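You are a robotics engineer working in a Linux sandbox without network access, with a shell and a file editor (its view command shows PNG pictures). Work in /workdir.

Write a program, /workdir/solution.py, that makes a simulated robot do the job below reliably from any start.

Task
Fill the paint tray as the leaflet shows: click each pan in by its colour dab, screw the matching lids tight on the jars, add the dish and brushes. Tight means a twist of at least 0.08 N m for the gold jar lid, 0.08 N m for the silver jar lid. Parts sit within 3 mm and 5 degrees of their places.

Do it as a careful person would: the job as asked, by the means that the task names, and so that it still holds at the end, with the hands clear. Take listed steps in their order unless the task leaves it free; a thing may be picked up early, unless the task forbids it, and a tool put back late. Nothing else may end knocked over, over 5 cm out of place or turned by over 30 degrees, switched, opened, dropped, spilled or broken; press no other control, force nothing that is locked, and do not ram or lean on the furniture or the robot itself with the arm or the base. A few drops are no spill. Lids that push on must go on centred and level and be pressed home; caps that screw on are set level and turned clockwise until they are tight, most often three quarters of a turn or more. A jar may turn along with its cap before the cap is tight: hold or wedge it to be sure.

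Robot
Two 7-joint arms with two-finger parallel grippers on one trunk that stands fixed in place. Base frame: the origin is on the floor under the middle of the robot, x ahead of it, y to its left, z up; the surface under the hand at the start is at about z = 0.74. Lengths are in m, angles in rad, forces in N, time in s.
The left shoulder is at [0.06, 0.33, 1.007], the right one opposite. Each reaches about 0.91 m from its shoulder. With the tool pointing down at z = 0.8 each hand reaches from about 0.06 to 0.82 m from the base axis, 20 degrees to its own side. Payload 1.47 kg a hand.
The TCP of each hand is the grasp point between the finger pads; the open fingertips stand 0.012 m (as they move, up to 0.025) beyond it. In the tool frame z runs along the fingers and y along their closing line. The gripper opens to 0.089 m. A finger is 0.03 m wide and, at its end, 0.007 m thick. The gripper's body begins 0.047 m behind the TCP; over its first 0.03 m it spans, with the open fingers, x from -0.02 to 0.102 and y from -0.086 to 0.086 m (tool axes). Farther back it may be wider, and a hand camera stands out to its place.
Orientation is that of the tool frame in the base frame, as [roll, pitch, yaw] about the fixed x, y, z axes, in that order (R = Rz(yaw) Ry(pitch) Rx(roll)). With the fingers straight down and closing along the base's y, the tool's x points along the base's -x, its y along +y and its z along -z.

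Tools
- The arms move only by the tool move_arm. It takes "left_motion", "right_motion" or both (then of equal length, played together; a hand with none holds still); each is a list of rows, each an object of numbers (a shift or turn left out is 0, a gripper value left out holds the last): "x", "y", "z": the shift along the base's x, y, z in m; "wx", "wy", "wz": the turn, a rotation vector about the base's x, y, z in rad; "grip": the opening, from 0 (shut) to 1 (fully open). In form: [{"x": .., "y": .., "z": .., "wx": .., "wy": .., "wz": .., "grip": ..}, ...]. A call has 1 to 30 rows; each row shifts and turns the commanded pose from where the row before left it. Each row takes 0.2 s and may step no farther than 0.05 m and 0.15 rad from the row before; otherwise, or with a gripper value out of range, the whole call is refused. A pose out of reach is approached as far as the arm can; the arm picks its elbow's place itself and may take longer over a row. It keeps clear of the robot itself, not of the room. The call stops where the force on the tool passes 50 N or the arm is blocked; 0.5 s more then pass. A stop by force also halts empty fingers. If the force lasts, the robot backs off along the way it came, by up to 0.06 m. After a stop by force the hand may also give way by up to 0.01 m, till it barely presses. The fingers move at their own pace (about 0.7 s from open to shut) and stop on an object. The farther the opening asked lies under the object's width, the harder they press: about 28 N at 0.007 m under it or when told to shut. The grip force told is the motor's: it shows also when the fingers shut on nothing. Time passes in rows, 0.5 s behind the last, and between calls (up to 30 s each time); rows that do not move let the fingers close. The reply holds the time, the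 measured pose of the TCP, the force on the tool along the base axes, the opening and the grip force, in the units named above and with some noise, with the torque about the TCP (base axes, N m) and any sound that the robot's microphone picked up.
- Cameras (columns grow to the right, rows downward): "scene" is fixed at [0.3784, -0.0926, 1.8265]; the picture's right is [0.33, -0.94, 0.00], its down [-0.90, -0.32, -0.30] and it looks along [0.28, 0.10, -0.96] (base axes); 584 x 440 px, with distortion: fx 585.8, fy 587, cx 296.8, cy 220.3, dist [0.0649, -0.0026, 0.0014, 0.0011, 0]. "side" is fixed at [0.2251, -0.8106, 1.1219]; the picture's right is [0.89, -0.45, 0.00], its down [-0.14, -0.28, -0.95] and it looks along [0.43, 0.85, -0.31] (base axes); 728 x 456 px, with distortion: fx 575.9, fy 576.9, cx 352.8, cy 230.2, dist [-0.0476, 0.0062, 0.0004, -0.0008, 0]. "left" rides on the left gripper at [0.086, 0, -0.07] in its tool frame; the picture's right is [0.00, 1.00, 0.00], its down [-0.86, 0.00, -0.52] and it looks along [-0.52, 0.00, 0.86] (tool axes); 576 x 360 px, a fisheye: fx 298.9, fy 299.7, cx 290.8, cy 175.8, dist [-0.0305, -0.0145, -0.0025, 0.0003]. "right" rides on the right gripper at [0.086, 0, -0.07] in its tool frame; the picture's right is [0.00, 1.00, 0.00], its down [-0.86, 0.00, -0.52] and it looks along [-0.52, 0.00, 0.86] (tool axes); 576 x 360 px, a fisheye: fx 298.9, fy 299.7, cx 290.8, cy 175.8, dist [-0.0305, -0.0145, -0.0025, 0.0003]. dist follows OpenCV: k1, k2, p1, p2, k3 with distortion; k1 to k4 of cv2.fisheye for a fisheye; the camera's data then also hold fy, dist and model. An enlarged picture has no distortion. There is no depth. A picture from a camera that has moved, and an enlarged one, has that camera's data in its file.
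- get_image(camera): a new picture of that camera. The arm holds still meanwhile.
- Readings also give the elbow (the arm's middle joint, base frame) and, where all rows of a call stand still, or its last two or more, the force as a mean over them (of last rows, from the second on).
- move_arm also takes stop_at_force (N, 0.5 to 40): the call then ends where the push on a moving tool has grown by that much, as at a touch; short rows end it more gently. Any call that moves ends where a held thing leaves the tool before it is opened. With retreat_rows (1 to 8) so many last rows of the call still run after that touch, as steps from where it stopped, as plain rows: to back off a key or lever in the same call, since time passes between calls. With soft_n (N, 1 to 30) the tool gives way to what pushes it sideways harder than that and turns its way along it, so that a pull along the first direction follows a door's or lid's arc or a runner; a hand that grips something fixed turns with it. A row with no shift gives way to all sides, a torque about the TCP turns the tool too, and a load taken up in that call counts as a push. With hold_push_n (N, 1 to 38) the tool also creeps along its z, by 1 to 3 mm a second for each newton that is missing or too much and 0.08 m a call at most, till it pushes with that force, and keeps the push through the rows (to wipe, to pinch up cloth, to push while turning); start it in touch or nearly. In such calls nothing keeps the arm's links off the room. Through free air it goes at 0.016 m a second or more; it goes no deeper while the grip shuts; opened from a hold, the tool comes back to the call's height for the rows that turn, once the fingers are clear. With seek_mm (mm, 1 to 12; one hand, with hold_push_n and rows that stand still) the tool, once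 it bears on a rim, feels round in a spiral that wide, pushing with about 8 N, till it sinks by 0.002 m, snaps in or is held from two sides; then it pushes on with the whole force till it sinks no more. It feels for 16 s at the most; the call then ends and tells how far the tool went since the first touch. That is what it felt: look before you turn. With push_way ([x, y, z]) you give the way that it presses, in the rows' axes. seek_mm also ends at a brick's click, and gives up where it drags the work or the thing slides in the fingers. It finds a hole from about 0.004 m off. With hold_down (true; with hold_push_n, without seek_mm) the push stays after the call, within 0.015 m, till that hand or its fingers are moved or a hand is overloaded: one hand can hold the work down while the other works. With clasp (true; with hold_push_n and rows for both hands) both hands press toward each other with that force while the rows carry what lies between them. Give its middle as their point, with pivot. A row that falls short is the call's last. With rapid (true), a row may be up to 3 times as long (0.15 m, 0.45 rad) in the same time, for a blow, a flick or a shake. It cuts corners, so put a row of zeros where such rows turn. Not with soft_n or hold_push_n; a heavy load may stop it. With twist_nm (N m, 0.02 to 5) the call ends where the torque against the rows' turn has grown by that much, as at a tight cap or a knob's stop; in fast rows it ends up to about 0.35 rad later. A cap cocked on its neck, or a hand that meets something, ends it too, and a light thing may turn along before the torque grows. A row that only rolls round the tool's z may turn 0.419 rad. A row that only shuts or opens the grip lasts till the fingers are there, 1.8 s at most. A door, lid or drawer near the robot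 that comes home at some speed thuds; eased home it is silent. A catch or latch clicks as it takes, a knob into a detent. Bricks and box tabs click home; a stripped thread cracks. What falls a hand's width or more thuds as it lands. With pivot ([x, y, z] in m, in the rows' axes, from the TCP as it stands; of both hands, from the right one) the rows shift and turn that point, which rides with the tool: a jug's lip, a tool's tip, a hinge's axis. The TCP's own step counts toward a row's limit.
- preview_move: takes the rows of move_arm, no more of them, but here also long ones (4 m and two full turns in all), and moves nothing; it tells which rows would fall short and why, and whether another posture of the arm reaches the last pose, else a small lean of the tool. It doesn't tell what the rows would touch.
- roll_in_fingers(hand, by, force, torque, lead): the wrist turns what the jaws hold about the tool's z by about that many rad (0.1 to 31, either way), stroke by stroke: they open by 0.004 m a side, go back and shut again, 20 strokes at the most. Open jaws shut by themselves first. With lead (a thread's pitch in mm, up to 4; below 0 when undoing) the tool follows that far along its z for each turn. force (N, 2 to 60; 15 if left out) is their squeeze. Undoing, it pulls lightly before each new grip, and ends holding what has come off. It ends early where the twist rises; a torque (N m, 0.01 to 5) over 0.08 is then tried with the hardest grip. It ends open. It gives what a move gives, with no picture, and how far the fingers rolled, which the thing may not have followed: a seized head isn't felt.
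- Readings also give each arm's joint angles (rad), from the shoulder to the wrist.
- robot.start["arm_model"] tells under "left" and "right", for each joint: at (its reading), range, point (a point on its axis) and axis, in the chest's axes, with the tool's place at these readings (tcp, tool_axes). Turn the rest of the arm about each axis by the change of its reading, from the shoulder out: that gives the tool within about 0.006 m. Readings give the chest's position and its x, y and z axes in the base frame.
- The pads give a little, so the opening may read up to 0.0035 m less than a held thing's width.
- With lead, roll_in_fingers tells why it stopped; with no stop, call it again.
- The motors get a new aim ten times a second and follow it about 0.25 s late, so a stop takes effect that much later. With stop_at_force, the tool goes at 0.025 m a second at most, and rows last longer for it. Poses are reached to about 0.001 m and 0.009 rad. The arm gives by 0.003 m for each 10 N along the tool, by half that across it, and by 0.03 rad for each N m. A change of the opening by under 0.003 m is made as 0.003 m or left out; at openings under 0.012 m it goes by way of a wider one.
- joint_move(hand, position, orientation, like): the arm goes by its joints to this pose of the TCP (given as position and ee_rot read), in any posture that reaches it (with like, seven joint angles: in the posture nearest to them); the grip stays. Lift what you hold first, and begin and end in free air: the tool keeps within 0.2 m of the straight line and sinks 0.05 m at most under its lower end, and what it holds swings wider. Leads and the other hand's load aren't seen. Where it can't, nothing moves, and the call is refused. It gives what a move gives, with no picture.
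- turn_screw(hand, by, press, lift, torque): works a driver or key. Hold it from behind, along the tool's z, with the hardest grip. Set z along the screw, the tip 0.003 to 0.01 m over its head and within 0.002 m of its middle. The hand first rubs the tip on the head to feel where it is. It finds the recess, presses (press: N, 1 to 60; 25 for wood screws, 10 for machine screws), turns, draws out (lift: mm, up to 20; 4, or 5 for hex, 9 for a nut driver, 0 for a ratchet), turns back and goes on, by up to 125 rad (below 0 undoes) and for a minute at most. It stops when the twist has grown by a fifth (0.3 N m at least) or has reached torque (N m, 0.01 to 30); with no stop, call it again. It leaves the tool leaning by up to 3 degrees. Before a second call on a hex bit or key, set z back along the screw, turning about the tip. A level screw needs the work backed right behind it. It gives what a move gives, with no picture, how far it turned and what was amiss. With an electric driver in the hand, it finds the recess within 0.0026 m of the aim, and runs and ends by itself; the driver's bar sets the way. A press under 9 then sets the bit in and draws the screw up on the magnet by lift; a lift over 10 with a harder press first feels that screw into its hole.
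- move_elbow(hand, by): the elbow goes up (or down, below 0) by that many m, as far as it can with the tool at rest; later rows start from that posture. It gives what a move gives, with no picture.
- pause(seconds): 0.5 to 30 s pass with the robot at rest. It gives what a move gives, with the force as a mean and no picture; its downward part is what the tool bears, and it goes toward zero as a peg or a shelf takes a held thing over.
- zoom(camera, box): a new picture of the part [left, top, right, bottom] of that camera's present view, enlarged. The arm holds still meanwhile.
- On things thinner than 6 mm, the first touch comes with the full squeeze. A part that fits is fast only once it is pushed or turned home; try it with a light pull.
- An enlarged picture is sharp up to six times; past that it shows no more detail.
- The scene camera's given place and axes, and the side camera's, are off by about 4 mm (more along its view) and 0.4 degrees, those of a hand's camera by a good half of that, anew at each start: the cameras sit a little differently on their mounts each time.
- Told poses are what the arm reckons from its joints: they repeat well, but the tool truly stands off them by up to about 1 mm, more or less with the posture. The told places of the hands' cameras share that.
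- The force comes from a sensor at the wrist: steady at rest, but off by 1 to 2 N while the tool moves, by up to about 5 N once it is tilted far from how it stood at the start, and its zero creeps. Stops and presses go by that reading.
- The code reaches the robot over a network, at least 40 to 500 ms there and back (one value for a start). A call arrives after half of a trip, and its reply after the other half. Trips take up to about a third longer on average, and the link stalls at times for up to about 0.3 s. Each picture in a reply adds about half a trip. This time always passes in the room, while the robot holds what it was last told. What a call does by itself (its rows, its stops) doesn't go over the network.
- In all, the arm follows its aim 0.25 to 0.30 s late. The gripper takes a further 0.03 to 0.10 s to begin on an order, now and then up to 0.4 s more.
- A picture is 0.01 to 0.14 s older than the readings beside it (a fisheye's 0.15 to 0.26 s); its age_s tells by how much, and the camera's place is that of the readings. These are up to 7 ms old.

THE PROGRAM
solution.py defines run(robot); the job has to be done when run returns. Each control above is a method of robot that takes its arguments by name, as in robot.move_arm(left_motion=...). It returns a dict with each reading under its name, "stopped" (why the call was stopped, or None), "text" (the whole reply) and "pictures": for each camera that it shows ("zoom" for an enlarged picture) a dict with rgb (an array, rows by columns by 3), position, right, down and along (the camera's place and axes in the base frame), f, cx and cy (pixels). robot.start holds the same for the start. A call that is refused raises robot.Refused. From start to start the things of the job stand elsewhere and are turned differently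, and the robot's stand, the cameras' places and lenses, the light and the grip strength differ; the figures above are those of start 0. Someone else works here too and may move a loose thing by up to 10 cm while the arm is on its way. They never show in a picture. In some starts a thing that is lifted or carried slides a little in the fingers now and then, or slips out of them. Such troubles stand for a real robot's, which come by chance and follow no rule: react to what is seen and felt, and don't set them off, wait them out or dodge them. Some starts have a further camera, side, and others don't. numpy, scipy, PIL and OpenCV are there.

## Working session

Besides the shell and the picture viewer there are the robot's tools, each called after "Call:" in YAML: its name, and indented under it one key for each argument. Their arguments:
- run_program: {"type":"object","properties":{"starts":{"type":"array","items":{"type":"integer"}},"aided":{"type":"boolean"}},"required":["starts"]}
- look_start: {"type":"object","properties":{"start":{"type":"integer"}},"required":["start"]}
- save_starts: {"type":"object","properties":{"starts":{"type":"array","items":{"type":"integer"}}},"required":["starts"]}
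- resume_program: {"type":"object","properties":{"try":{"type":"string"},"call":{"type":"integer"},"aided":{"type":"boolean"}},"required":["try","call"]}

Start 0 reads:
clock: 0.0
left_position: [0.4262, 0.3215, 1.0327]
left_ee_rot: [3.141, 0.0, -3.141]
left_ft_force: [0.0, 0.0, 0.0]
left_torque: [0.0, 0.0, 0.0]
left_gripper_width: 0.0888
left_grip_force: 0.1
left_joint angles: [-0.998, -0.6, 0.799, 2.208, 0.424, 1.395, 2.768]
left_elbow: [0.018, 0.196, 1.2689]
right_position: [0.4588, -0.0602, 1.0402]
right_ee_rot: [-3.142, 0.0, -3.142]
right_ft_force: [0.0, 0.0, 0.0]
right_torque: [0.0, 0.0, 0.0]
right_gripper_width: 0.0888
right_grip_force: 0.1
right_joint angles: [0.529, 0.007, 0.066, 1.822, 0.0, 1.312, -2.546]
right_elbow: [0.105, -0.2991, 1.2998]
chest position: [0.0, 0.0001, 1.007]
chest axes: [[1.0, -0.0002, 0.0], [0.0002, 1.0, 0.0], [0.0, 0.0, 1.0]]
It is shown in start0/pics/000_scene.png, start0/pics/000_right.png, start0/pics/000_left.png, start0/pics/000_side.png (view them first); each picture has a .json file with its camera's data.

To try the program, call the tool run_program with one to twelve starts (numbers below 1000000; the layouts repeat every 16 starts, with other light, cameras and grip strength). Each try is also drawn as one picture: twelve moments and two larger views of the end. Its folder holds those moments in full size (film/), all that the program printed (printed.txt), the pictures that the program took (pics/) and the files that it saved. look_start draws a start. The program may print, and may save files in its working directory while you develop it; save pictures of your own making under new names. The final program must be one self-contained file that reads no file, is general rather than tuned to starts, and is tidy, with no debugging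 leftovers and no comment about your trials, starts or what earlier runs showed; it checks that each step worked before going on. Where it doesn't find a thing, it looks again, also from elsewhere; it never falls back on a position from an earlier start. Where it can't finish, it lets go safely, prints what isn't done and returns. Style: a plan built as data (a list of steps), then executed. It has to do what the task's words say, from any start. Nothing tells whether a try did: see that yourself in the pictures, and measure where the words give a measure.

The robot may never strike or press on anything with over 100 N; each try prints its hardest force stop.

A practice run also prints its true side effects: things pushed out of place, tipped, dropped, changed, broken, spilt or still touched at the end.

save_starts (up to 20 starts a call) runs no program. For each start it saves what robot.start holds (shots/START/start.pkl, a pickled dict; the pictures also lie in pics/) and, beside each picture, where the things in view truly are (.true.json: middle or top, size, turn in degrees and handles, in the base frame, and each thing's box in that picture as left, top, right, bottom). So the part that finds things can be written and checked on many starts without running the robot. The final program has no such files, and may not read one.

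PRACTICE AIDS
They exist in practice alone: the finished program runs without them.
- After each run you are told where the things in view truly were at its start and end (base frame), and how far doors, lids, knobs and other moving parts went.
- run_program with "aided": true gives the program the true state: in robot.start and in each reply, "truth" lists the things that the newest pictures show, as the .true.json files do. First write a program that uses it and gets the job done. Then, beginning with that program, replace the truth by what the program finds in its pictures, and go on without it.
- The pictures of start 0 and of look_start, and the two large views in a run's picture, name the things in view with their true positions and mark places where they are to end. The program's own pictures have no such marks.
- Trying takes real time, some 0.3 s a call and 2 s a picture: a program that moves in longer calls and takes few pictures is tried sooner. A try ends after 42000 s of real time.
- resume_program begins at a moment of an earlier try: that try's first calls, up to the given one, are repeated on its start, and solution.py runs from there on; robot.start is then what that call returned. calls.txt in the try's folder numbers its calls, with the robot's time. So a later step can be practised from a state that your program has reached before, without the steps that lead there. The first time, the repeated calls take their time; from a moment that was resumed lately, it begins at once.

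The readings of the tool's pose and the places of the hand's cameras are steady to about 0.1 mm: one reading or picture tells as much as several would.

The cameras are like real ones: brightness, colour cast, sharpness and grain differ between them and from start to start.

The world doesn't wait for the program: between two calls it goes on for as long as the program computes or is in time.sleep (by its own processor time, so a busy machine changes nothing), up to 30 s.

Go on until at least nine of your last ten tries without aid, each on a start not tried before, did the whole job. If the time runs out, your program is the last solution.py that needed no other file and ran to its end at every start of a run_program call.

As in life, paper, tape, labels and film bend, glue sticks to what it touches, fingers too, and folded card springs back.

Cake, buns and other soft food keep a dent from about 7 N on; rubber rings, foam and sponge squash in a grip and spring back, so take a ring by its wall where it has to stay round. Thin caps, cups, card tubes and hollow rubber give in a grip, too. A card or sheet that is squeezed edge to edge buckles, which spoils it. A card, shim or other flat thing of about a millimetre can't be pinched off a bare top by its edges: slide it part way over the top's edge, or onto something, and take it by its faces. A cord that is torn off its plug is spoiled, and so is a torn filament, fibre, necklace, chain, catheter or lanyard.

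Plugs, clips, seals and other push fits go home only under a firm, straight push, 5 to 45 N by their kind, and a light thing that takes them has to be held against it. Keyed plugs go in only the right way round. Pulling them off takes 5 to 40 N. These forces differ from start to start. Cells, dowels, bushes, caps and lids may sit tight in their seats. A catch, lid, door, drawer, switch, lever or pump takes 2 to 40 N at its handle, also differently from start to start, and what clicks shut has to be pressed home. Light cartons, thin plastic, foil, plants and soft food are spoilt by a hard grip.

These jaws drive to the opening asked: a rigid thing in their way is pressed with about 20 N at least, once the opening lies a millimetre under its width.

```bash
cd /workdir; ls -laR . | head -50; for f in start0/pics/*.json; do echo $f; cat $f; echo; done; nproc; free -g; python3 -c "import cv2, numpy, scipy; print(cv2.__version__, numpy.__version__, scipy.__version__)"; python3 --version
```

```text
.:
total 16
drwxr-xr-x  4 agent agent 4096 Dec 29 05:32 .
drwxr-xr-x 22 root  root  4096 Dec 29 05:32 ..
drwxr-xr-x  2 agent agent 4096 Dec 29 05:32 pics
drwxr-xr-x  3 agent agent 4096 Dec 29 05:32 start0

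./pics:
total 8
drwxr-xr-x 2 agent agent 4096 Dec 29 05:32 .
drwxr-xr-x 4 agent agent 4096 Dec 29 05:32 ..

./start0:
total 12
drwxr-xr-x 3 agent agent 4096 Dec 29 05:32 .
drwxr-xr-x 4 agent agent 4096 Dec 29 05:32 ..
drwxr-xr-x 2 agent agent 4096 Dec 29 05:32 pics

./start0/pics:
total 1520
drwxr-xr-x 2 agent agent   4096 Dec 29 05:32 .
drwxr-xr-x 3 agent agent   4096 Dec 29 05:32 ..
-rw-r--r-- 1 agent agent    270 Jan  1  1970 000_left.json
-rw-r--r-- 1 agent agent 332267 Jan  1  1970 000_left.png
-rw-r--r-- 1 agent agent    272 Jan  1  1970 000_right.json
-rw-r--r-- 1 agent agent 344841 Jan  1  1970 000_right.png
-rw-r--r-- 1 agent agent    277 Jan  1  1970 000_scene.json
-rw-r--r-- 1 agent agent 388103 Jan  1  1970 000_scene.png
-rw-r--r-- 1 agent agent    278 Jan  1  1970 000_side.json
-rw-r--r-- 1 agent agent 456473 Jan  1  1970 000_side.png
start0/pics/000_left.json
{"position": [0.341, 0.3222, 1.1026], "right": [0.0, 1.0, -0.0001], "down": [0.8564, 0.0001, 0.5164], "along": [0.5164, -0.0001, -0.8564], "f": 298.9, "cx": 290.8, "cy": 175.8, "fy": 299.7, "dist": [-0.0305, -0.0145, -0.0025, 0.0003], "model": "fisheye", "age_s": 0.231}
start0/pics/000_right.json
{"position": [0.3735, -0.0608, 1.11], "right": [-0.0001, 1.0, -0.0002], "down": [0.8566, 0.0003, 0.516], "along": [0.516, -0.0001, -0.8566], "f": 298.9, "cx": 290.8, "cy": 175.8, "fy": 299.7, "dist": [-0.0305, -0.0145, -0.0025, 0.0003], "model": "fisheye", "age_s": 0.228}
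start0/pics/000_scene.json
{"position": [0.3784, -0.0926, 1.8265], "right": [0.3311, -0.9436, 0.0], "down": [-0.9014, -0.3163, -0.2956], "along": [0.2789, 0.0979, -0.9553], "f": 585.8, "cx": 296.8, "cy": 220.3, "fy": 587.0, "dist": [0.0649, -0.0026, 0.0014, 0.0011, 0], "model": "radial", "age_s": 0.022}
start0/pics/000_side.json
{"position": [0.2251, -0.8106, 1.1219], "right": [0.8918, -0.4525, 0.0], "down": [-0.1404, -0.2767, -0.9506], "along": [0.4301, 0.8478, -0.3103], "f": 575.9, "cx": 352.8, "cy": 230.2, "fy": 576.9, "dist": [-0.0476, 0.0062, 0.0004, -0.0008, 0], "model": "radial", "age_s": 0.022}
2
               total        used        free      shared  buff/cache   available
Mem:               3           0           3           0           0           3
Swap:              0           0           0
4.12.0 2.3.5 1.16.1
Python 3.13.15
```

View /workdir/start0/pics/000_scene.png

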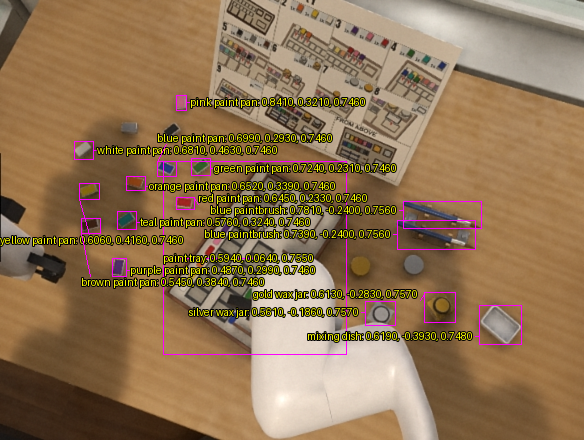

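View /workdir/start0/pics/000_right.png

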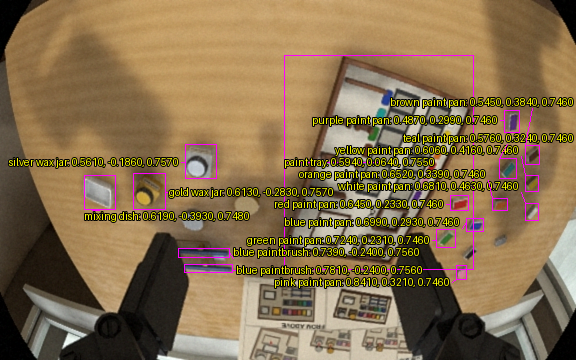

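View /workdir/start0/pics/000_left.png

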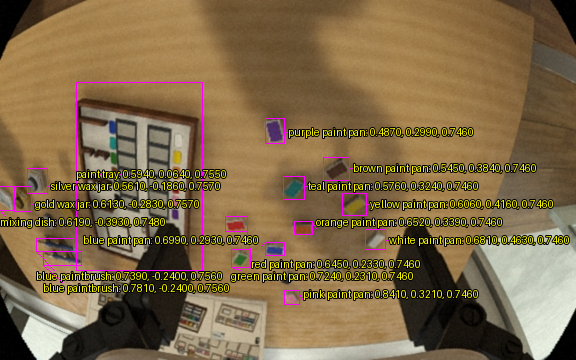

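View /workdir/start0/pics/000_side.png

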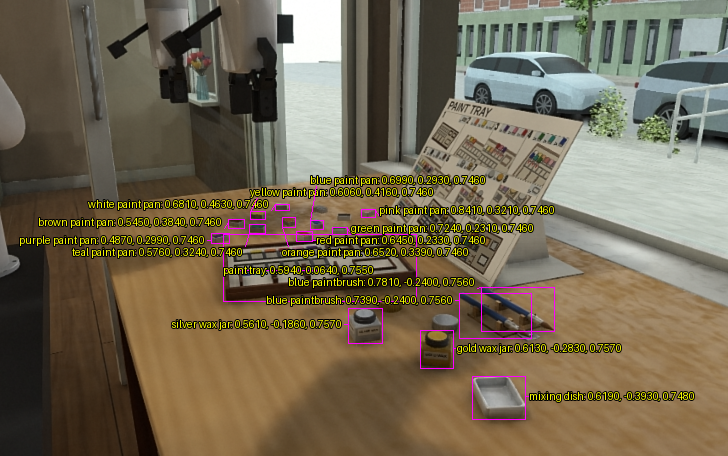

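Call:
save_starts:
  starts: [0,1,2,3,4,5,6,7,8,9,10,11,12,13,14,15]

```text
shots/0: start.pkl, pics/000_scene.true.json, pics/000_right.true.json, pics/000_left.true.json, pics/000_side.true.json
shots/1: start.pkl, pics/000_scene.true.json, pics/000_right.true.json, pics/000_left.true.json, pics/000_side.true.json
shots/2: start.pkl, pics/000_scene.true.json, pics/000_right.true.json, pics/000_left.true.json, pics/000_side.true.json
shots/3: start.pkl, pics/000_scene.true.json, pics/000_right.true.json, pics/000_left.true.json, pics/000_side.true.json
shots/4: start.pkl, pics/000_scene.true.json, pics/000_right.true.json, pics/000_left.true.json, pics/000_side.true.json
shots/5: start.pkl, pics/000_scene.true.json, pics/000_right.true.json, pics/000_left.true.json, pics/000_side.true.json
shots/6: start.pkl, pics/000_scene.true.json, pics/000_right.true.json, pics/000_left.true.json, pics/000_side.true.json
shots/7: start.pkl, pics/000_scene.true.json, pics/000_right.true.json, pics/000_left.true.json, pics/000_side.true.json
shots/8: start.pkl, pics/000_scene.true.json, pics/000_right.true.json, pics/000_left.true.json, pics/000_side.true.json
shots/9: start.pkl, pics/000_scene.true.json, pics/000_right.true.json, pics/000_left.true.json, pics/000_side.true.json
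shots/10: start.pkl, pics/000_scene.true.json, pics/000_right.true.json, pics/000_left.true.json, pics/000_side.true.json
shots/11: start.pkl, pics/000_scene.true.json, pics/000_right.true.json, pics/000_left.true.json, pics/000_side.true.json
shots/12: start.pkl, pics/000_scene.true.json, pics/000_right.true.json, pics/000_left.true.json, pics/000_side.true.json
shots/13: start.pkl, pics/000_scene.true.json, pics/000_right.true.json, pics/000_left.true.json, pics/000_side.true.json
shots/14: start.pkl, pics/000_scene.true.json, pics/000_right.true.json, pics/000_left.true.json, pics/000_side.true.json
shots/15: start.pkl, pics/000_scene.true.json, pics/000_right.true.json, pics/000_left.true.json, pics/000_side.true.json
```

```bash
cd /workdir; ls shots/0 shots/0/pics; python3 -c "
import json,pickle
for c in ['scene','side']:
    t=json.load(open(f'shots/0/pics/000_{c}.true.json'))
    print(type(t))
    for x in (t if isinstance(t,list) else t.items()): print(x)
s=pickle.load(open('shots/0/start.pkl','rb'))
for k,v in s.items():
    if k!='pictures': print(k,':',v)
for k,v in s['pictures'].items(): print(k,{a:(b if a!='rgb' else b.shape) for a,b in v.items()})
"
```

```text
shots/0:
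pics
start.pkl

shots/0/pics:
000_left.json
000_left.png
000_left.true.json
000_right.json
000_right.png
000_right.true.json
000_scene.json
000_scene.png
000_scene.true.json
000_side.json
000_side.png
000_side.true.json
<class 'dict'>
('time_s', 0.0)
('things', [{'name': 'paint tray', 'centre': [0.594, 0.064, 0.755], 'size': [0.31, 0.2, 0.03], 'yaw': -14.0, 'tilt': 0, 'foot_top_z': [0.74, 0.77], 'box': [163, 161, 346, 354]}, {'name': 'gold wax jar', 'centre': [0.613, -0.283, 0.757], 'size': [0.038, 0.038, 0.034], 'yaw': -38.0, 'tilt': 0, 'foot_top_z': [0.74, 0.774], 'box': [424, 292, 455, 322]}, {'name': 'silver wax jar', 'centre': [0.561, -0.186, 0.757], 'size': [0.038, 0.038, 0.034], 'yaw': -102.0, 'tilt': 0, 'foot_top_z': [0.74, 0.774], 'box': [365, 301, 395, 325]}, {'name': 'mixing dish', 'centre': [0.619, -0.393, 0.748], 'size': [0.06, 0.044, 0.016], 'yaw': -113.0, 'tilt': 0, 'foot_top_z': [0.74, 0.756], 'box': [479, 305, 521, 344]}, {'name': 'blue paintbrush', 'centre': [0.739, -0.24, 0.756], 'size': [0.15, 0.01, 0.01], 'yaw': -90.0, 'tilt': 0, 'foot_top_z': [0.751, 0.761], 'box': [397, 220, 475, 249]}, {'name': 'blue paintbrush', 'centre': [0.781, -0.24, 0.756], 'size': [0.15, 0.01, 0.01], 'yaw': -90.0, 'tilt': 0, 'foot_top_z': [0.751, 0.761], 'box': [403, 201, 481, 228]}, {'name': 'white paint pan', 'centre': [0.681, 0.463, 0.746], 'size': [0.019, 0.03, 0.012], 'yaw': 61.0, 'tilt': 0, 'foot_top_z': [0.74, 0.751], 'box': [74, 141, 93, 159]}, {'name': 'yellow paint pan', 'centre': [0.606, 0.416, 0.746], 'size': [0.019, 0.03, 0.012], 'yaw': 44.0, 'tilt': 0, 'foot_top_z': [0.74, 0.751], 'box': [79, 183, 99, 199]}, {'name': 'orange paint pan', 'centre': [0.652, 0.339, 0.746], 'size': [0.019, 0.03, 0.012], 'yaw': 5.0, 'tilt': 0, 'foot_top_z': [0.74, 0.751], 'box': [126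, 176, 145, 190]}, {'name': 'red paint pan', 'centre': [0.645, 0.233, 0.746], 'size': [0.019, 0.03, 0.012], 'yaw': 12.0, 'tilt': 0, 'foot_top_z': [0.74, 0.751], 'box': [176, 197, 194, 209]}, {'name': 'pink paint pan', 'centre': [0.841, 0.321, 0.746], 'size': [0.019, 0.03, 0.012], 'yaw': 113.0, 'tilt': 0, 'foot_top_z': [0.74, 0.751], 'box': [176, 95, 186, 110]}, {'name': 'purple paint pan', 'centre': [0.487, 0.299, 0.746], 'size': [0.019, 0.03, 0.012], 'yaw': -77.0, 'tilt': 0, 'foot_top_z': [0.74, 0.751], 'box': [112, 258, 126, 276]}, {'name': 'blue paint pan', 'centre': [0.699, 0.293, 0.746], 'size': [0.019, 0.03, 0.012], 'yaw': 175.0, 'tilt': 0, 'foot_top_z': [0.74, 0.751], 'box': [157, 161, 176, 176]}, {'name': 'teal paint pan', 'centre': [0.576, 0.324, 0.746], 'size': [0.019, 0.03, 0.012], 'yaw': 56.0, 'tilt': 0, 'foot_top_z': [0.74, 0.751], 'box': [117, 211, 136, 229]}, {'name': 'green paint pan', 'centre': [0.724, 0.231, 0.746], 'size': [0.019, 0.03, 0.012], 'yaw': 59.0, 'tilt': 0, 'foot_top_z': [0.74, 0.751], 'box': [191, 158, 210, 175]}, {'name': 'brown paint pan', 'centre': [0.545, 0.384, 0.746], 'size': [0.019, 0.03, 0.012], 'yaw': -144.0, 'tilt': 0, 'foot_top_z': [0.74, 0.751], 'box': [81, 218, 100, 233]}])
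<class 'dict'>
('time_s', 0.0)
('things', [{'name': 'paint tray', 'centre': [0.594, 0.064, 0.755], 'size': [0.31, 0.2, 0.03], 'yaw': -14.0, 'tilt': 0, 'foot_top_z': [0.74, 0.77], 'box': [223, 234, 416, 301]}, {'name': 'gold wax jar', 'centre': [0.613, -0.283, 0.757], 'size': [0.038, 0.038, 0.034], 'yaw': -38.0, 'tilt': 0, 'foot_top_z': [0.74, 0.774], 'box': [420, 330, 453, 368]}, {'name': 'silver wax jar', 'centre': [0.561, -0.186, 0.757], 'size': [0.038, 0.038, 0.034], 'yaw': -102.0, 'tilt': 0, 'foot_top_z': [0.74, 0.774], 'box': [348, 308, 382, 343]}, {'name': 'mixing dish', 'centre': [0.619, -0.393, 0.748], 'size': [0.06, 0.044, 0.016], 'yaw': -113.0, 'tilt': 0, 'foot_top_z': [0.74, 0.756], 'box': [472, 376, 525, 419]}, {'name': 'blue paintbrush', 'centre': [0.739, -0.24, 0.756], 'size': [0.15, 0.01, 0.01], 'yaw': -90.0, 'tilt': 0, 'foot_top_z': [0.751, 0.761], 'box': [459, 293, 531, 338]}, {'name': 'blue paintbrush', 'centre': [0.781, -0.24, 0.756], 'size': [0.15, 0.01, 0.01], 'yaw': -90.0, 'tilt': 0, 'foot_top_z': [0.751, 0.761], 'box': [481, 287, 554, 331]}, {'name': 'white paint pan', 'centre': [0.681, 0.463, 0.746], 'size': [0.019, 0.03, 0.012], 'yaw': 61.0, 'tilt': 0, 'foot_top_z': [0.74, 0.751], 'box': [275, 204, 289, 210]}, {'name': 'yellow paint pan', 'centre': [0.606, 0.416, 0.746], 'size': [0.019, 0.03, 0.012], 'yaw': 44.0, 'tilt': 0, 'foot_top_z': [0.74, 0.751], 'box': [250, 211, 265, 219]}, {'name': 'orange paint pan', 'centre': [0.652, 0.339, 0.746], 'size': [0.019, 0.03, 0.012], 'yaw': 5.0, 'tilt': 0, 'foot_top_z': [0.74, 0.751], 'box': [282, 217, 295, 227]}, {'name': 'red paint pan', 'centre': [0.645, 0.233, 0.746], 'size': [0.019, 0.03, 0.012], 'yaw': 12.0, 'tilt': 0, 'foot_top_z': [0.74, 0.751], 'box': [296, 231, 312, 241]}, {'name': 'pink paint pan',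 'centre': [0.841, 0.321, 0.746], 'size': [0.019, 0.03, 0.012], 'yaw': 113.0, 'tilt': 0, 'foot_top_z': [0.74, 0.751], 'box': [361, 209, 375, 217]}, {'name': 'purple paint pan', 'centre': [0.487, 0.299, 0.746], 'size': [0.019, 0.03, 0.012], 'yaw': -77.0, 'tilt': 0, 'foot_top_z': [0.74, 0.751], 'box': [211, 233, 229, 243]}, {'name': 'blue paint pan', 'centre': [0.699, 0.293, 0.746], 'size': [0.019, 0.03, 0.012], 'yaw': 175.0, 'tilt': 0, 'foot_top_z': [0.74, 0.751], 'box': [310, 220, 323, 229]}, {'name': 'teal paint pan', 'centre': [0.576, 0.324, 0.746], 'size': [0.019, 0.03, 0.012], 'yaw': 56.0, 'tilt': 0, 'foot_top_z': [0.74, 0.751], 'box': [249, 224, 265, 233]}, {'name': 'green paint pan', 'centre': [0.724, 0.231, 0.746], 'size': [0.019, 0.03, 0.012], 'yaw': 59.0, 'tilt': 0, 'foot_top_z': [0.74, 0.751], 'box': [332, 227, 347, 234]}, {'name': 'brown paint pan', 'centre': [0.545, 0.384, 0.746], 'size': [0.019, 0.03, 0.012], 'yaw': -144.0, 'tilt': 0, 'foot_top_z': [0.74, 0.751], 'box': [228, 219, 244, 228]}])
stopped : None
text : clock: 0.0
left_position: [0.4262, 0.3215, 1.0327]
left_ee_rot: [3.141, 0.0, -3.141]
left_ft_force: [0.0, 0.0, 0.0]
left_torque: [0.0, 0.0, 0.0]
left_gripper_width: 0.0888
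left_grip_force: 0.1
left_joint angles: [-0.998, -0.6, 0.799, 2.208, 0.424, 1.395, 2.768]
left_elbow: [0.018, 0.196, 1.2689]
right_position: [0.4588, -0.0602, 1.0402]
right_ee_rot: [-3.142, 0.0, -3.142]
right_ft_force: [0.0, 0.0, 0.0]
right_torque: [0.0, 0.0, 0.0]
right_gripper_width: 0.0888
right_grip_force: 0.1
right_joint angles: [0.529, 0.007, 0.066, 1.822, 0.0, 1.312, -2.546]
right_elbow: [0.105, -0.2991, 1.2998]
chest position: [0.0, 0.0001, 1.007]
chest axes: [[1.0, -0.0002, 0.0], [0.0002, 1.0, 0.0], [0.0, 0.0, 1.0]]
clock : 0.0
left_position : [0.4262, 0.3215, 1.0327]
left_ee_rot : [3.141, 0.0, -3.141]
left_ft_force : [0.0, 0.0, 0.0]
left_torque : [0.0, 0.0, 0.0]
left_gripper_width : 0.0888
left_grip_force : 0.1
left_joint angles : [-0.998, -0.6, 0.799, 2.208, 0.424, 1.395, 2.768]
left_elbow : [0.018, 0.196, 1.2689]
right_position : [0.4588, -0.0602, 1.0402]
right_ee_rot : [-3.142, 0.0, -3.142]
right_ft_force : [0.0, 0.0, 0.0]
right_torque : [0.0, 0.0, 0.0]
right_gripper_width : 0.0888
right_grip_force : 0.1
right_joint angles : [0.529, 0.007, 0.066, 1.822, 0.0, 1.312, -2.546]
right_elbow : [0.105, -0.2991, 1.2998]
chest position : [0.0, 0.0001, 1.007]
chest axes : [[1.0, -0.0002, 0.0], [0.0002, 1.0, 0.0], [0.0, 0.0, 1.0]]
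arm_model : {'left': {'at': [-0.99868, -0.60004, 0.79936, 2.20767, 0.42359, 1.39522, 2.76827], 'range': [[-3.05433, 3.05433], [-2.02458, 2.05949], [-3.05433, 3.05433], [-0.05236, 3.15905], [-3.05433, 3.05433], [-1.65806, 3.10669], [-3.05433, 3.05433]], 'point': [[0.06, 0.33, 0.0], [0.06, 0.33, 0.0], [-0.0296, 0.1909, 0.2418], [0.0184, 0.1959, 0.2625], [0.3555, 0.2938, 0.2723], [0.3555, 0.2938, 0.2723], [0.4263, 0.3215, 0.1754]], 'axis': [[0.0, 0.0, -1.0], [-0.8408, 0.5414, 0.0], [0.3057, 0.4748, -0.8253], [-0.2659, 0.8749, 0.4049], [-0.9168, -0.3593, 0.1743], [-0.3648, 0.9311, 0.0001], [-0.0003, -0.0002, 1.0]], 'slides': [False, False, False, False, False, False, False], 'tcp': [0.4264, 0.3216, 0.0256], 'tool_axes': [[-1.0, -0.0002, -0.0003], [-0.0002, 1.0, 0.0002], [0.0003, 0.0002, -1.0]]}, 'right': {'at': [0.52849, 0.0075, 0.06702, 1.82177, -0.00052, 1.31231, -2.54626], 'range': [[-3.05433, 3.05433], [-2.02458, 2.05949], [-3.05433, 3.05433], [-0.05236, 3.15905], [-3.05433, 3.05433], [-1.65806, 3.10669], [-3.05433, 3.05433]], 'point': [[0.06, -0.33, 0.0], [0.06, -0.33, 0.0], [0.0619, -0.3289, 0.293], [0.1054, -0.2994, 0.2926], [0.3959, -0.1026, 0.28], [0.3959, -0.1026, 0.28], [0.4588, -0.06, 0.183]], 'axis': [[0.0, 0.0, 1.0], [-0.5042, 0.8636, 0.0], [0.0065, 0.0038, 1.0], [-0.5608, 0.8279, 0.0005], [0.8004, 0.5423, -0.2555], [-0.5609, 0.8279, 0.0], [0.0, 0.0001, -1.0]], 'slides': [False, False, False, False, False, False, False], 'tcp': [0.4588, -0.06, 0.0332], 'tool_axes': [[-1.0, -0.0002, 0.0], [-0.0002, 1.0, 0.0001], [0.0, 0.0001, -1.0]]}}
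scene {'position': array([ 0.3784, -0.0926,  1.8265]), 'right': array([ 0.3311, -0.9436,  0.    ]), 'down': array([-0.9014, -0.3163, -0.2956]), 'along': array([ 0.2789,  0.0979, -0.9553]), 'f': 585.8, 'cx': 296.8, 'cy': 220.3, 'fy': 587.0, 'dist': array([ 0.0649, -0.0026,  0.0014,  0.0011,  0.    ]), 'model': 'radial', 'age_s': 0.022, 'rgb': (440, 584, 3)}
right {'position': array([ 0.3735, -0.0608,  1.11  ]), 'right': array([-1.e-04,  1.e+00, -2.e-04]), 'down': array([8.566e-01, 3.000e-04, 5.160e-01]), 'along': array([ 5.160e-01, -1.000e-04, -8.566e-01]), 'f': 298.9, 'cx': 290.8, 'cy': 175.8, 'fy': 299.7, 'dist': array([-0.0305, -0.0145, -0.0025,  0.0003]), 'model': 'fisheye', 'age_s': 0.228, 'rgb': (360, 576, 3)}
left {'position': array([0.341 , 0.3222, 1.1026]), 'right': array([ 0.e+00,  1.e+00, -1.e-04]), 'down': array([8.564e-01, 1.000e-04, 5.164e-01]), 'along': array([ 5.164e-01, -1.000e-04, -8.564e-01]), 'f': 298.9, 'cx': 290.8, 'cy': 175.8, 'fy': 299.7, 'dist': array([-0.0305, -0.0145, -0.0025,  0.0003]), 'model': 'fisheye', 'age_s': 0.231, 'rgb': (360, 576, 3)}
side {'position': array([ 0.2251, -0.8106,  1.1219]), 'right': array([ 0.8918, -0.4525,  0.    ]), 'down': array([-0.1404, -0.2767, -0.9506]), 'along': array([ 0.4301,  0.8478, -0.3103]), 'f': 575.9, 'cx': 352.8, 'cy': 230.2, 'fy': 576.9, 'dist': array([-0.0476,  0.0062,  0.0004, -0.0008,  0.    ]), 'model': 'radial', 'age_s': 0.022, 'rgb': (456, 728, 3)}
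```

```bash
cd /workdir; mkdir -p v; python3 -c "
import pickle,numpy as np,cv2,json
ims=[]
for i in range(16):
    s=pickle.load(open(f'shots/{i}/start.pkl','rb'))
    im=s['pictures']['scene']['rgb'].copy()
    print(i,im.shape,s['left_position'],s['right_position'],s['pictures']['scene']['position'],s['pictures']['scene']['along'],s['pictures']['scene']['f'],list(s['pictures']))
    im=cv2.resize(im,(584,440))
    cv2.putText(im,str(i),(5,25),0,1,(255,255,0),2)
    ims.append(im)
for k in range(4):
    g=np.vstack([np.hstack(ims[4*k:4*k+2]),np.hstack(ims[4*k+2:4*k+4])])
    cv2.imwrite(f'v/sc{k}.png',cv2.resize(g[:,:,::-1],None,fx=1.3,fy=1.3,interpolation=cv2.INTER_CUBIC))
for i in range(16):
    d={}
    for c in ['scene','left','right','side']:
        for t in json.load(open(f'shots/{i}/pics/000_{c}.true.json'))['things']:
            d[(t['name'],tuple(t['centre']))]=t
    print(i,[ (k[0].replace(' paint pan',''),k[1],t['yaw']) for k,t in d.items() if 'pan' not in k[0]])
    print('   ',[ (k[0].replace(' paint pan',''),k[1][:2]) for k,t in d.items() if 'pan' in k[0]])
"
```

```text
0 (440, 584, 3) [0.4262, 0.3215, 1.0327] [0.4588, -0.0602, 1.0402] [ 0.3784 -0.0926  1.8265] [ 0.2789  0.0979 -0.9553] 585.8 ['scene', 'right', 'left', 'side']
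1 (440, 584, 3) [0.4356, 0.1572, 0.9975] [0.4314, -0.168, 1.0269] [ 0.3288 -0.1595  1.8651] [ 0.2483  0.0906 -0.9644] 528.4 ['scene', 'right', 'left', 'side']
2 (440, 584, 3) [0.4414, 0.1385, 0.9875] [0.4256, -0.1808, 1.0554] [ 0.3191 -0.2722  1.8465] [ 0.2209  0.2073 -0.953 ] 463.7 ['scene', 'right', 'left', 'side']
3 (440, 584, 3) [0.3779, 0.1025, 1.0663] [0.3983, -0.2354, 1.0409] [ 0.3704 -0.2173  1.8491] [ 0.234   0.1222 -0.9645] 553.6 ['scene', 'right', 'left', 'side']
4 (440, 584, 3) [0.3648, 0.2839, 1.0916] [0.3866, -0.0616, 1.0644] [ 0.2803 -0.0526  1.8696] [ 0.3229  0.0157 -0.9463] 496.6 ['scene', 'right', 'left', 'side']
5 (440, 584, 3) [0.3667, 0.2824, 1.0912] [0.4482, -0.1157, 1.0126] [ 0.3775 -0.028   1.8408] [ 0.2334  0.1052 -0.9667] 544.4 ['scene', 'right', 'left', 'side']
6 (440, 584, 3) [0.4496, 0.2366, 0.9906] [0.4514, -0.1012, 1.0425] [0.6427 0.3944 1.7625] [-0.061  -0.3303 -0.9419] 392.5 ['scene', 'right', 'left', 'side']
7 (440, 584, 3) [0.4264, 0.3459, 1.0327] [0.4615, -0.0347, 1.0047] [0.7625 0.1374 1.8744] [-0.1865 -0.0781 -0.9793] 500.6 ['scene', 'right', 'left', 'side']
8 (440, 584, 3) [0.434, 0.1625, 1.0092] [0.423, -0.188, 1.0141] [ 0.8144 -0.0573  1.8218] [-0.2571  0.0016 -0.9664] 546.7 ['scene', 'right', 'left', 'side']
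9 (440, 584, 3) [0.4897, 0.2124, 0.982] [0.4805, -0.2335, 1.0065] [ 0.3283 -0.3099  1.855 ] [ 0.2179  0.1934 -0.9566] 520.6 ['scene', 'right', 'left', 'side']
10 (440, 584, 3) [0.4571, 0.2416, 1.018] [0.3853, -0.0705, 1.0857] [ 0.4265 -0.2285  1.8199] [ 0.2155  0.2131 -0.953 ] 424.4 ['scene', 'right', 'left', 'side']
11 (440, 584, 3) [0.4319, 0.1674, 1.0238] [0.4693, -0.2625, 0.9984] [ 0.6517 -0.1088  1.8562] [-0.074  -0.0133 -0.9972] 481.6 ['scene', 'right', 'left', 'side']
12 (440, 584, 3) [0.3784, 0.265, 1.0776] [0.458, -0.0652, 1.0164] [3.5070e-01 1.8000e-03 1.8778e+00] [ 0.251   0.0529 -0.9665] 478.4 ['scene', 'right', 'left', 'side']
13 (440, 584, 3) [0.4445, 0.1266, 1.001] [0.5581, -0.3073, 1.0063] [0.5618 0.0628 2.2064] [ 0.0117 -0.122  -0.9925] 543.4 ['scene', 'right', 'left', 'side']
14 (440, 584, 3) [0.5533, 0.1803, 0.9815] [0.4089, -0.2165, 1.0566] [ 0.1671 -0.1979  2.21  ] [ 0.2986  0.0245 -0.9541] 585.8 ['scene', 'right', 'left', 'side']
15 (440, 584, 3) [0.4013, 0.231, 1.0425] [0.4314, -0.1679, 0.9951] [ 0.3769 -0.2425  1.8455] [ 0.1754  0.161  -0.9712] 420.6 ['scene', 'right', 'left', 'side']
0 [('paint tray', (0.594, 0.064, 0.755), -14.0), ('gold wax jar', (0.613, -0.283, 0.757), -38.0), ('silver wax jar', (0.561, -0.186, 0.757), -102.0), ('mixing dish', (0.619, -0.393, 0.748), -113.0), ('blue paintbrush', (0.739, -0.24, 0.756), -90.0), ('blue paintbrush', (0.781, -0.24, 0.756), -90.0)]
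    [('white', (0.681, 0.463)), ('yellow', (0.606, 0.416)), ('orange', (0.652, 0.339)), ('red', (0.645, 0.233)), ('pink', (0.841, 0.321)), ('purple', (0.487, 0.299)), ('blue', (0.699, 0.293)), ('teal', (0.576, 0.324)), ('green', (0.724, 0.231)), ('brown', (0.545, 0.384))]
1 [('paint tray', (0.576, -0.092, 0.755), -89.0), ('gold wax jar', (0.407, -0.388, 0.757), 20.0), ('silver wax jar', (0.486, -0.301, 0.757), 140.0), ('mixing dish', (0.448, -0.521, 0.748), -171.0), ('blue paintbrush', (0.689, -0.39, 0.756), -90.0), ('blue paintbrush', (0.731, -0.39, 0.756), -90.0)]
    [('white', (0.735, 0.365)), ('yellow', (0.408, 0.173)), ('orange', (0.741, 0.082)), ('red', (0.613, 0.119)), ('pink', (0.683, 0.191)), ('purple', (0.531, 0.131)), ('blue', (0.754, 0.239)), ('teal', (0.548, 0.201)), ('green', (0.734, 0.022)), ('brown', (0.618, 0.424))]
2 [('paint tray', (0.676, -0.099, 0.755), -88.0), ('gold wax jar', (0.467, -0.419, 0.757), -94.0), ('silver wax jar', (0.445, -0.175, 0.757), -98.0), ('mixing dish', (0.55, -0.546, 0.748), -36.0), ('blue paintbrush', (0.739, -0.39, 0.756), -90.0), ('blue paintbrush', (0.781, -0.39, 0.756), -90.0)]
    [('white', (0.753, 0.349)), ('yellow', (0.405, 0.206)), ('orange', (0.745, 0.168)), ('red', (0.692, 0.112)), ('pink', (0.637, 0.341)), ('purple', (0.475, 0.004)), ('blue', (0.537, 0.244)), ('teal', (0.498, 0.109)), ('green', (0.814, 0.069)), ('brown', (0.682, 0.301))]
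3 [('paint tray', (0.629, -0.148, 0.755), 12.0), ('gold wax jar', (0.522, -0.418, 0.757), -152.0), ('silver wax jar', (0.516, -0.334, 0.757), -105.0), ('mixing dish', (0.652, -0.526, 0.748), 89.0), ('blue paintbrush', (0.689, -0.39, 0.756), -90.0), ('blue paintbrush', (0.731, -0.39, 0.756), -90.0)]
    [('white', (0.542, 0.244)), ('yellow', (0.42, 0.204)), ('orange', (0.773, 0.086)), ('red', (0.711, 0.064)), ('pink', (0.628, 0.332)), ('purple', (0.434, 0.056)), ('blue', (0.523, 0.114)), ('teal', (0.549, 0.038)), ('green', (0.684, 0.117)), ('brown', (0.479, 0.232))]
4 [('paint tray', (0.581, -0.003, 0.755), 1.0), ('gold wax jar', (0.575, -0.319, 0.757), 91.0), ('silver wax jar', (0.595, -0.253, 0.757), -70.0), ('mixing dish', (0.517, -0.517, 0.748), 63.0), ('blue paintbrush', (0.739, -0.29, 0.756), -90.0), ('blue paintbrush', (0.781, -0.29, 0.756), -90.0)]
    [('white', (0.745, 0.447)), ('yellow', (0.521, 0.266)), ('orange', (0.824, 0.27)), ('red', (0.748, 0.238)), ('pink', (0.849, 0.4)), ('purple', (0.616, 0.222)), ('blue', (0.605, 0.367)), ('teal', (0.691, 0.168)), ('green', (0.792, 0.199)), ('brown', (0.55, 0.431))]
5 [('paint tray', (0.554, 0.049, 0.755), -20.0), ('gold wax jar', (0.516, -0.263, 0.757), -162.0), ('silver wax jar', (0.434, -0.175, 0.757), -125.0), ('mixing dish', (0.503, -0.361, 0.748), 125.0), ('blue paintbrush', (0.689, -0.24, 0.756), -90.0), ('blue paintbrush', (0.731, -0.24, 0.756), -90.0)]
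    [('white', (0.679, 0.49)), ('yellow', (0.58, 0.427)), ('orange', (0.748, 0.312)), ('red', (0.711, 0.239)), ('pink', (0.828, 0.379)), ('purple', (0.402, 0.272)), ('blue', (0.735, 0.397)), ('teal', (0.615, 0.235)), ('green', (0.675, 0.332)), ('brown', (0.434, 0.414))]
6 [('paint tray', (0.612, 0.012, 0.755), 1.0), ('gold wax jar', (0.468, -0.241, 0.757), -169.0), ('silver wax jar', (0.423, -0.177, 0.757), 125.0), ('mixing dish', (0.575, -0.37, 0.748), -126.0), ('blue paintbrush', (0.689, -0.29, 0.756), -90.0), ('blue paintbrush', (0.731, -0.29, 0.756), -90.0)]
    [('white', (0.603, 0.415)), ('yellow', (0.52, 0.267)), ('orange', (0.735, 0.289)), ('red', (0.649, 0.21)), ('pink', (0.662, 0.443)), ('purple', (0.512, 0.212)), ('blue', (0.67, 0.287)), ('teal', (0.584, 0.324)), ('green', (0.669, 0.158)), ('brown', (0.519, 0.368))]
7 [('paint tray', (0.503, 0.047, 0.755), 17.0), ('gold wax jar', (0.419, -0.236, 0.757), 29.0), ('silver wax jar', (0.495, -0.204, 0.757), -110.0), ('mixing dish', (0.635, -0.38, 0.748), 113.0), ('blue paintbrush', (0.689, -0.24, 0.756), -90.0), ('blue paintbrush', (0.731, -0.24, 0.756), -90.0)]
    [('white', (0.62, 0.539)), ('yellow', (0.388, 0.353)), ('orange', (0.695, 0.316)), ('red', (0.624, 0.239)), ('pink', (0.766, 0.473)), ('purple', (0.534, 0.305)), ('blue', (0.627, 0.353)), ('teal', (0.432, 0.269)), ('green', (0.67, 0.248)), ('brown', (0.517, 0.444))]
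8 [('paint tray', (0.602, -0.034, 0.755), -85.0), ('gold wax jar', (0.501, -0.381, 0.757), 178.0), ('silver wax jar', (0.331, -0.098, 0.757), -56.0), ('mixing dish', (0.59, -0.464, 0.748), -41.0), ('blue paintbrush', (0.689, -0.34, 0.756), -90.0), ('blue paintbrush', (0.731, -0.34, 0.756), -90.0)]
    [('white', (0.56, 0.388)), ('yellow', (0.652, 0.326)), ('orange', (0.821, 0.091)), ('red', (0.706, 0.201)), ('pink', (0.737, 0.35)), ('purple', (0.441, 0.04)), ('blue', (0.62, 0.178)), ('teal', (0.476, 0.19)), ('green', (0.762, 0.091)), ('brown', (0.538, 0.232))]
9 [('paint tray', (0.587, -0.147, 0.755), -90.0), ('gold wax jar', (0.407, -0.404, 0.757), -120.0), ('silver wax jar', (0.5, -0.376, 0.757), 144.0), ('mixing dish', (0.593, -0.608, 0.748), -87.0), ('blue paintbrush', (0.689, -0.44, 0.756), -90.0), ('blue paintbrush', (0.731, -0.44, 0.756), -90.0)]
    [('white', (0.506, 0.293)), ('yellow', (0.647, 0.237)), ('orange', (0.695, 0.132)), ('red', (0.739, -0.002)), ('pink', (0.605, 0.348)), ('purple', (0.438, 0.096)), ('blue', (0.594, 0.235)), ('teal', (0.519, 0.1)), ('green', (0.614, 0.072)), ('brown', (0.498, 0.186))]
10 [('paint tray', (0.627, -0.008, 0.755), 8.0), ('gold wax jar', (0.458, -0.331, 0.757), -170.0), ('silver wax jar', (0.501, -0.175, 0.757), -57.0), ('mixing dish', (0.589, -0.46, 0.748), -1.0), ('blue paintbrush', (0.739, -0.29, 0.756), -90.0), ('blue paintbrush', (0.781, -0.29, 0.756), -90.0)]
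    [('white', (0.61, 0.406)), ('yellow', (0.435, 0.278)), ('orange', (0.733, 0.289)), ('red', (0.714, 0.158)), ('pink', (0.819, 0.378)), ('purple', (0.479, 0.15)), ('blue', (0.696, 0.401)), ('teal', (0.547, 0.253)), ('green', (0.603, 0.16)), ('brown', (0.523, 0.397))]
11 [('paint tray', (0.558, -0.192, 0.755), -14.0), ('gold wax jar', (0.552, -0.43, 0.757), -98.0), ('silver wax jar', (0.471, -0.405, 0.757), -106.0), ('mixing dish', (0.438, -0.501, 0.748), 21.0), ('blue paintbrush', (0.689, -0.44, 0.756), -90.0), ('blue paintbrush', (0.731, -0.44, 0.756), -90.0)]
    [('white', (0.725, 0.167)), ('yellow', (0.47, 0.144)), ('orange', (0.841, 0.079)), ('red', (0.661, 0.09)), ('pink', (0.748, 0.286)), ('purple', (0.525, 0.024)), ('blue', (0.499, 0.201)), ('teal', (0.427, 0.066)), ('green', (0.705, 0.044)), ('brown', (0.566, 0.187))]
12 [('paint tray', (0.579, 0.019, 0.755), -164.0), ('gold wax jar', (0.57, -0.192, 0.757), 5.0), ('silver wax jar', (0.422, -0.199, 0.757), 115.0), ('mixing dish', (0.364, -0.388, 0.748), -55.0), ('blue paintbrush', (0.689, -0.29, 0.756), -90.0), ('blue paintbrush', (0.731, -0.29, 0.756), -90.0)]
    [('white', (0.687, 0.492)), ('yellow', (0.466, 0.251)), ('orange', (0.877, 0.253)), ('red', (0.657, 0.208)), ('pink', (0.789, 0.388)), ('purple', (0.604, 0.219)), ('blue', (0.574, 0.337)), ('teal', (0.552, 0.193)), ('green', (0.763, 0.281)), ('brown', (0.488, 0.42))]
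13 [('paint tray', (0.584, -0.197, 0.755), -177.0), ('gold wax jar', (0.394, -0.483, 0.757), 123.0), ('silver wax jar', (0.516, -0.377, 0.757), 136.0), ('mixing dish', (0.561, -0.567, 0.748), 19.0), ('blue paintbrush', (0.689, -0.44, 0.756), -90.0), ('blue paintbrush', (0.731, -0.44, 0.756), -90.0)]
    [('white', (0.453, 0.26)), ('yellow', (0.635, 0.093)), ('orange', (0.778, 0.062)), ('red', (0.666, 0.018)), ('pink', (0.533, 0.208)), ('purple', (0.467, -0.04)), ('blue', (0.659, 0.143)), ('teal', (0.462, 0.046)), ('green', (0.717, 0.046)), ('brown', (0.527, 0.308))]
14 [('paint tray', (0.599, -0.148, 0.755), 3.0), ('gold wax jar', (0.414, -0.413, 0.757), -162.0), ('silver wax jar', (0.561, -0.308, 0.757), 134.0), ('mixing dish', (0.601, -0.639, 0.748), 162.0), ('blue paintbrush', (0.689, -0.44, 0.756), -90.0), ('blue paintbrush', (0.731, -0.44, 0.756), -90.0)]
    [('white', (0.632, 0.357)), ('yellow', (0.66, 0.139)), ('orange', (0.722, 0.146)), ('red', (0.652, -0.001)), ('pink', (0.864, 0.159)), ('purple', (0.474, 0.057)), ('blue', (0.517, 0.18)), ('teal', (0.413, 0.086)), ('green', (0.711, 0.073)), ('brown', (0.418, 0.231))]
15 [('paint tray', (0.59, -0.009, 0.755), -7.0), ('gold wax jar', (0.52, -0.326, 0.757), 143.0), ('silver wax jar', (0.519, -0.257, 0.757), -26.0), ('mixing dish', (0.404, -0.459, 0.748), 178.0), ('blue paintbrush', (0.689, -0.34, 0.756), -90.0), ('blue paintbrush', (0.731, -0.34, 0.756), -90.0)]
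    [('white', (0.494, 0.412)), ('yellow', (0.56, 0.261)), ('orange', (0.721, 0.229)), ('red', (0.665, 0.218)), ('pink', (0.736, 0.437)), ('purple', (0.354, 0.031)), ('blue', (0.624, 0.272)), ('teal', (0.421, 0.23)), ('green', (0.763, 0.136)), ('brown', (0.434, 0.279))]
```

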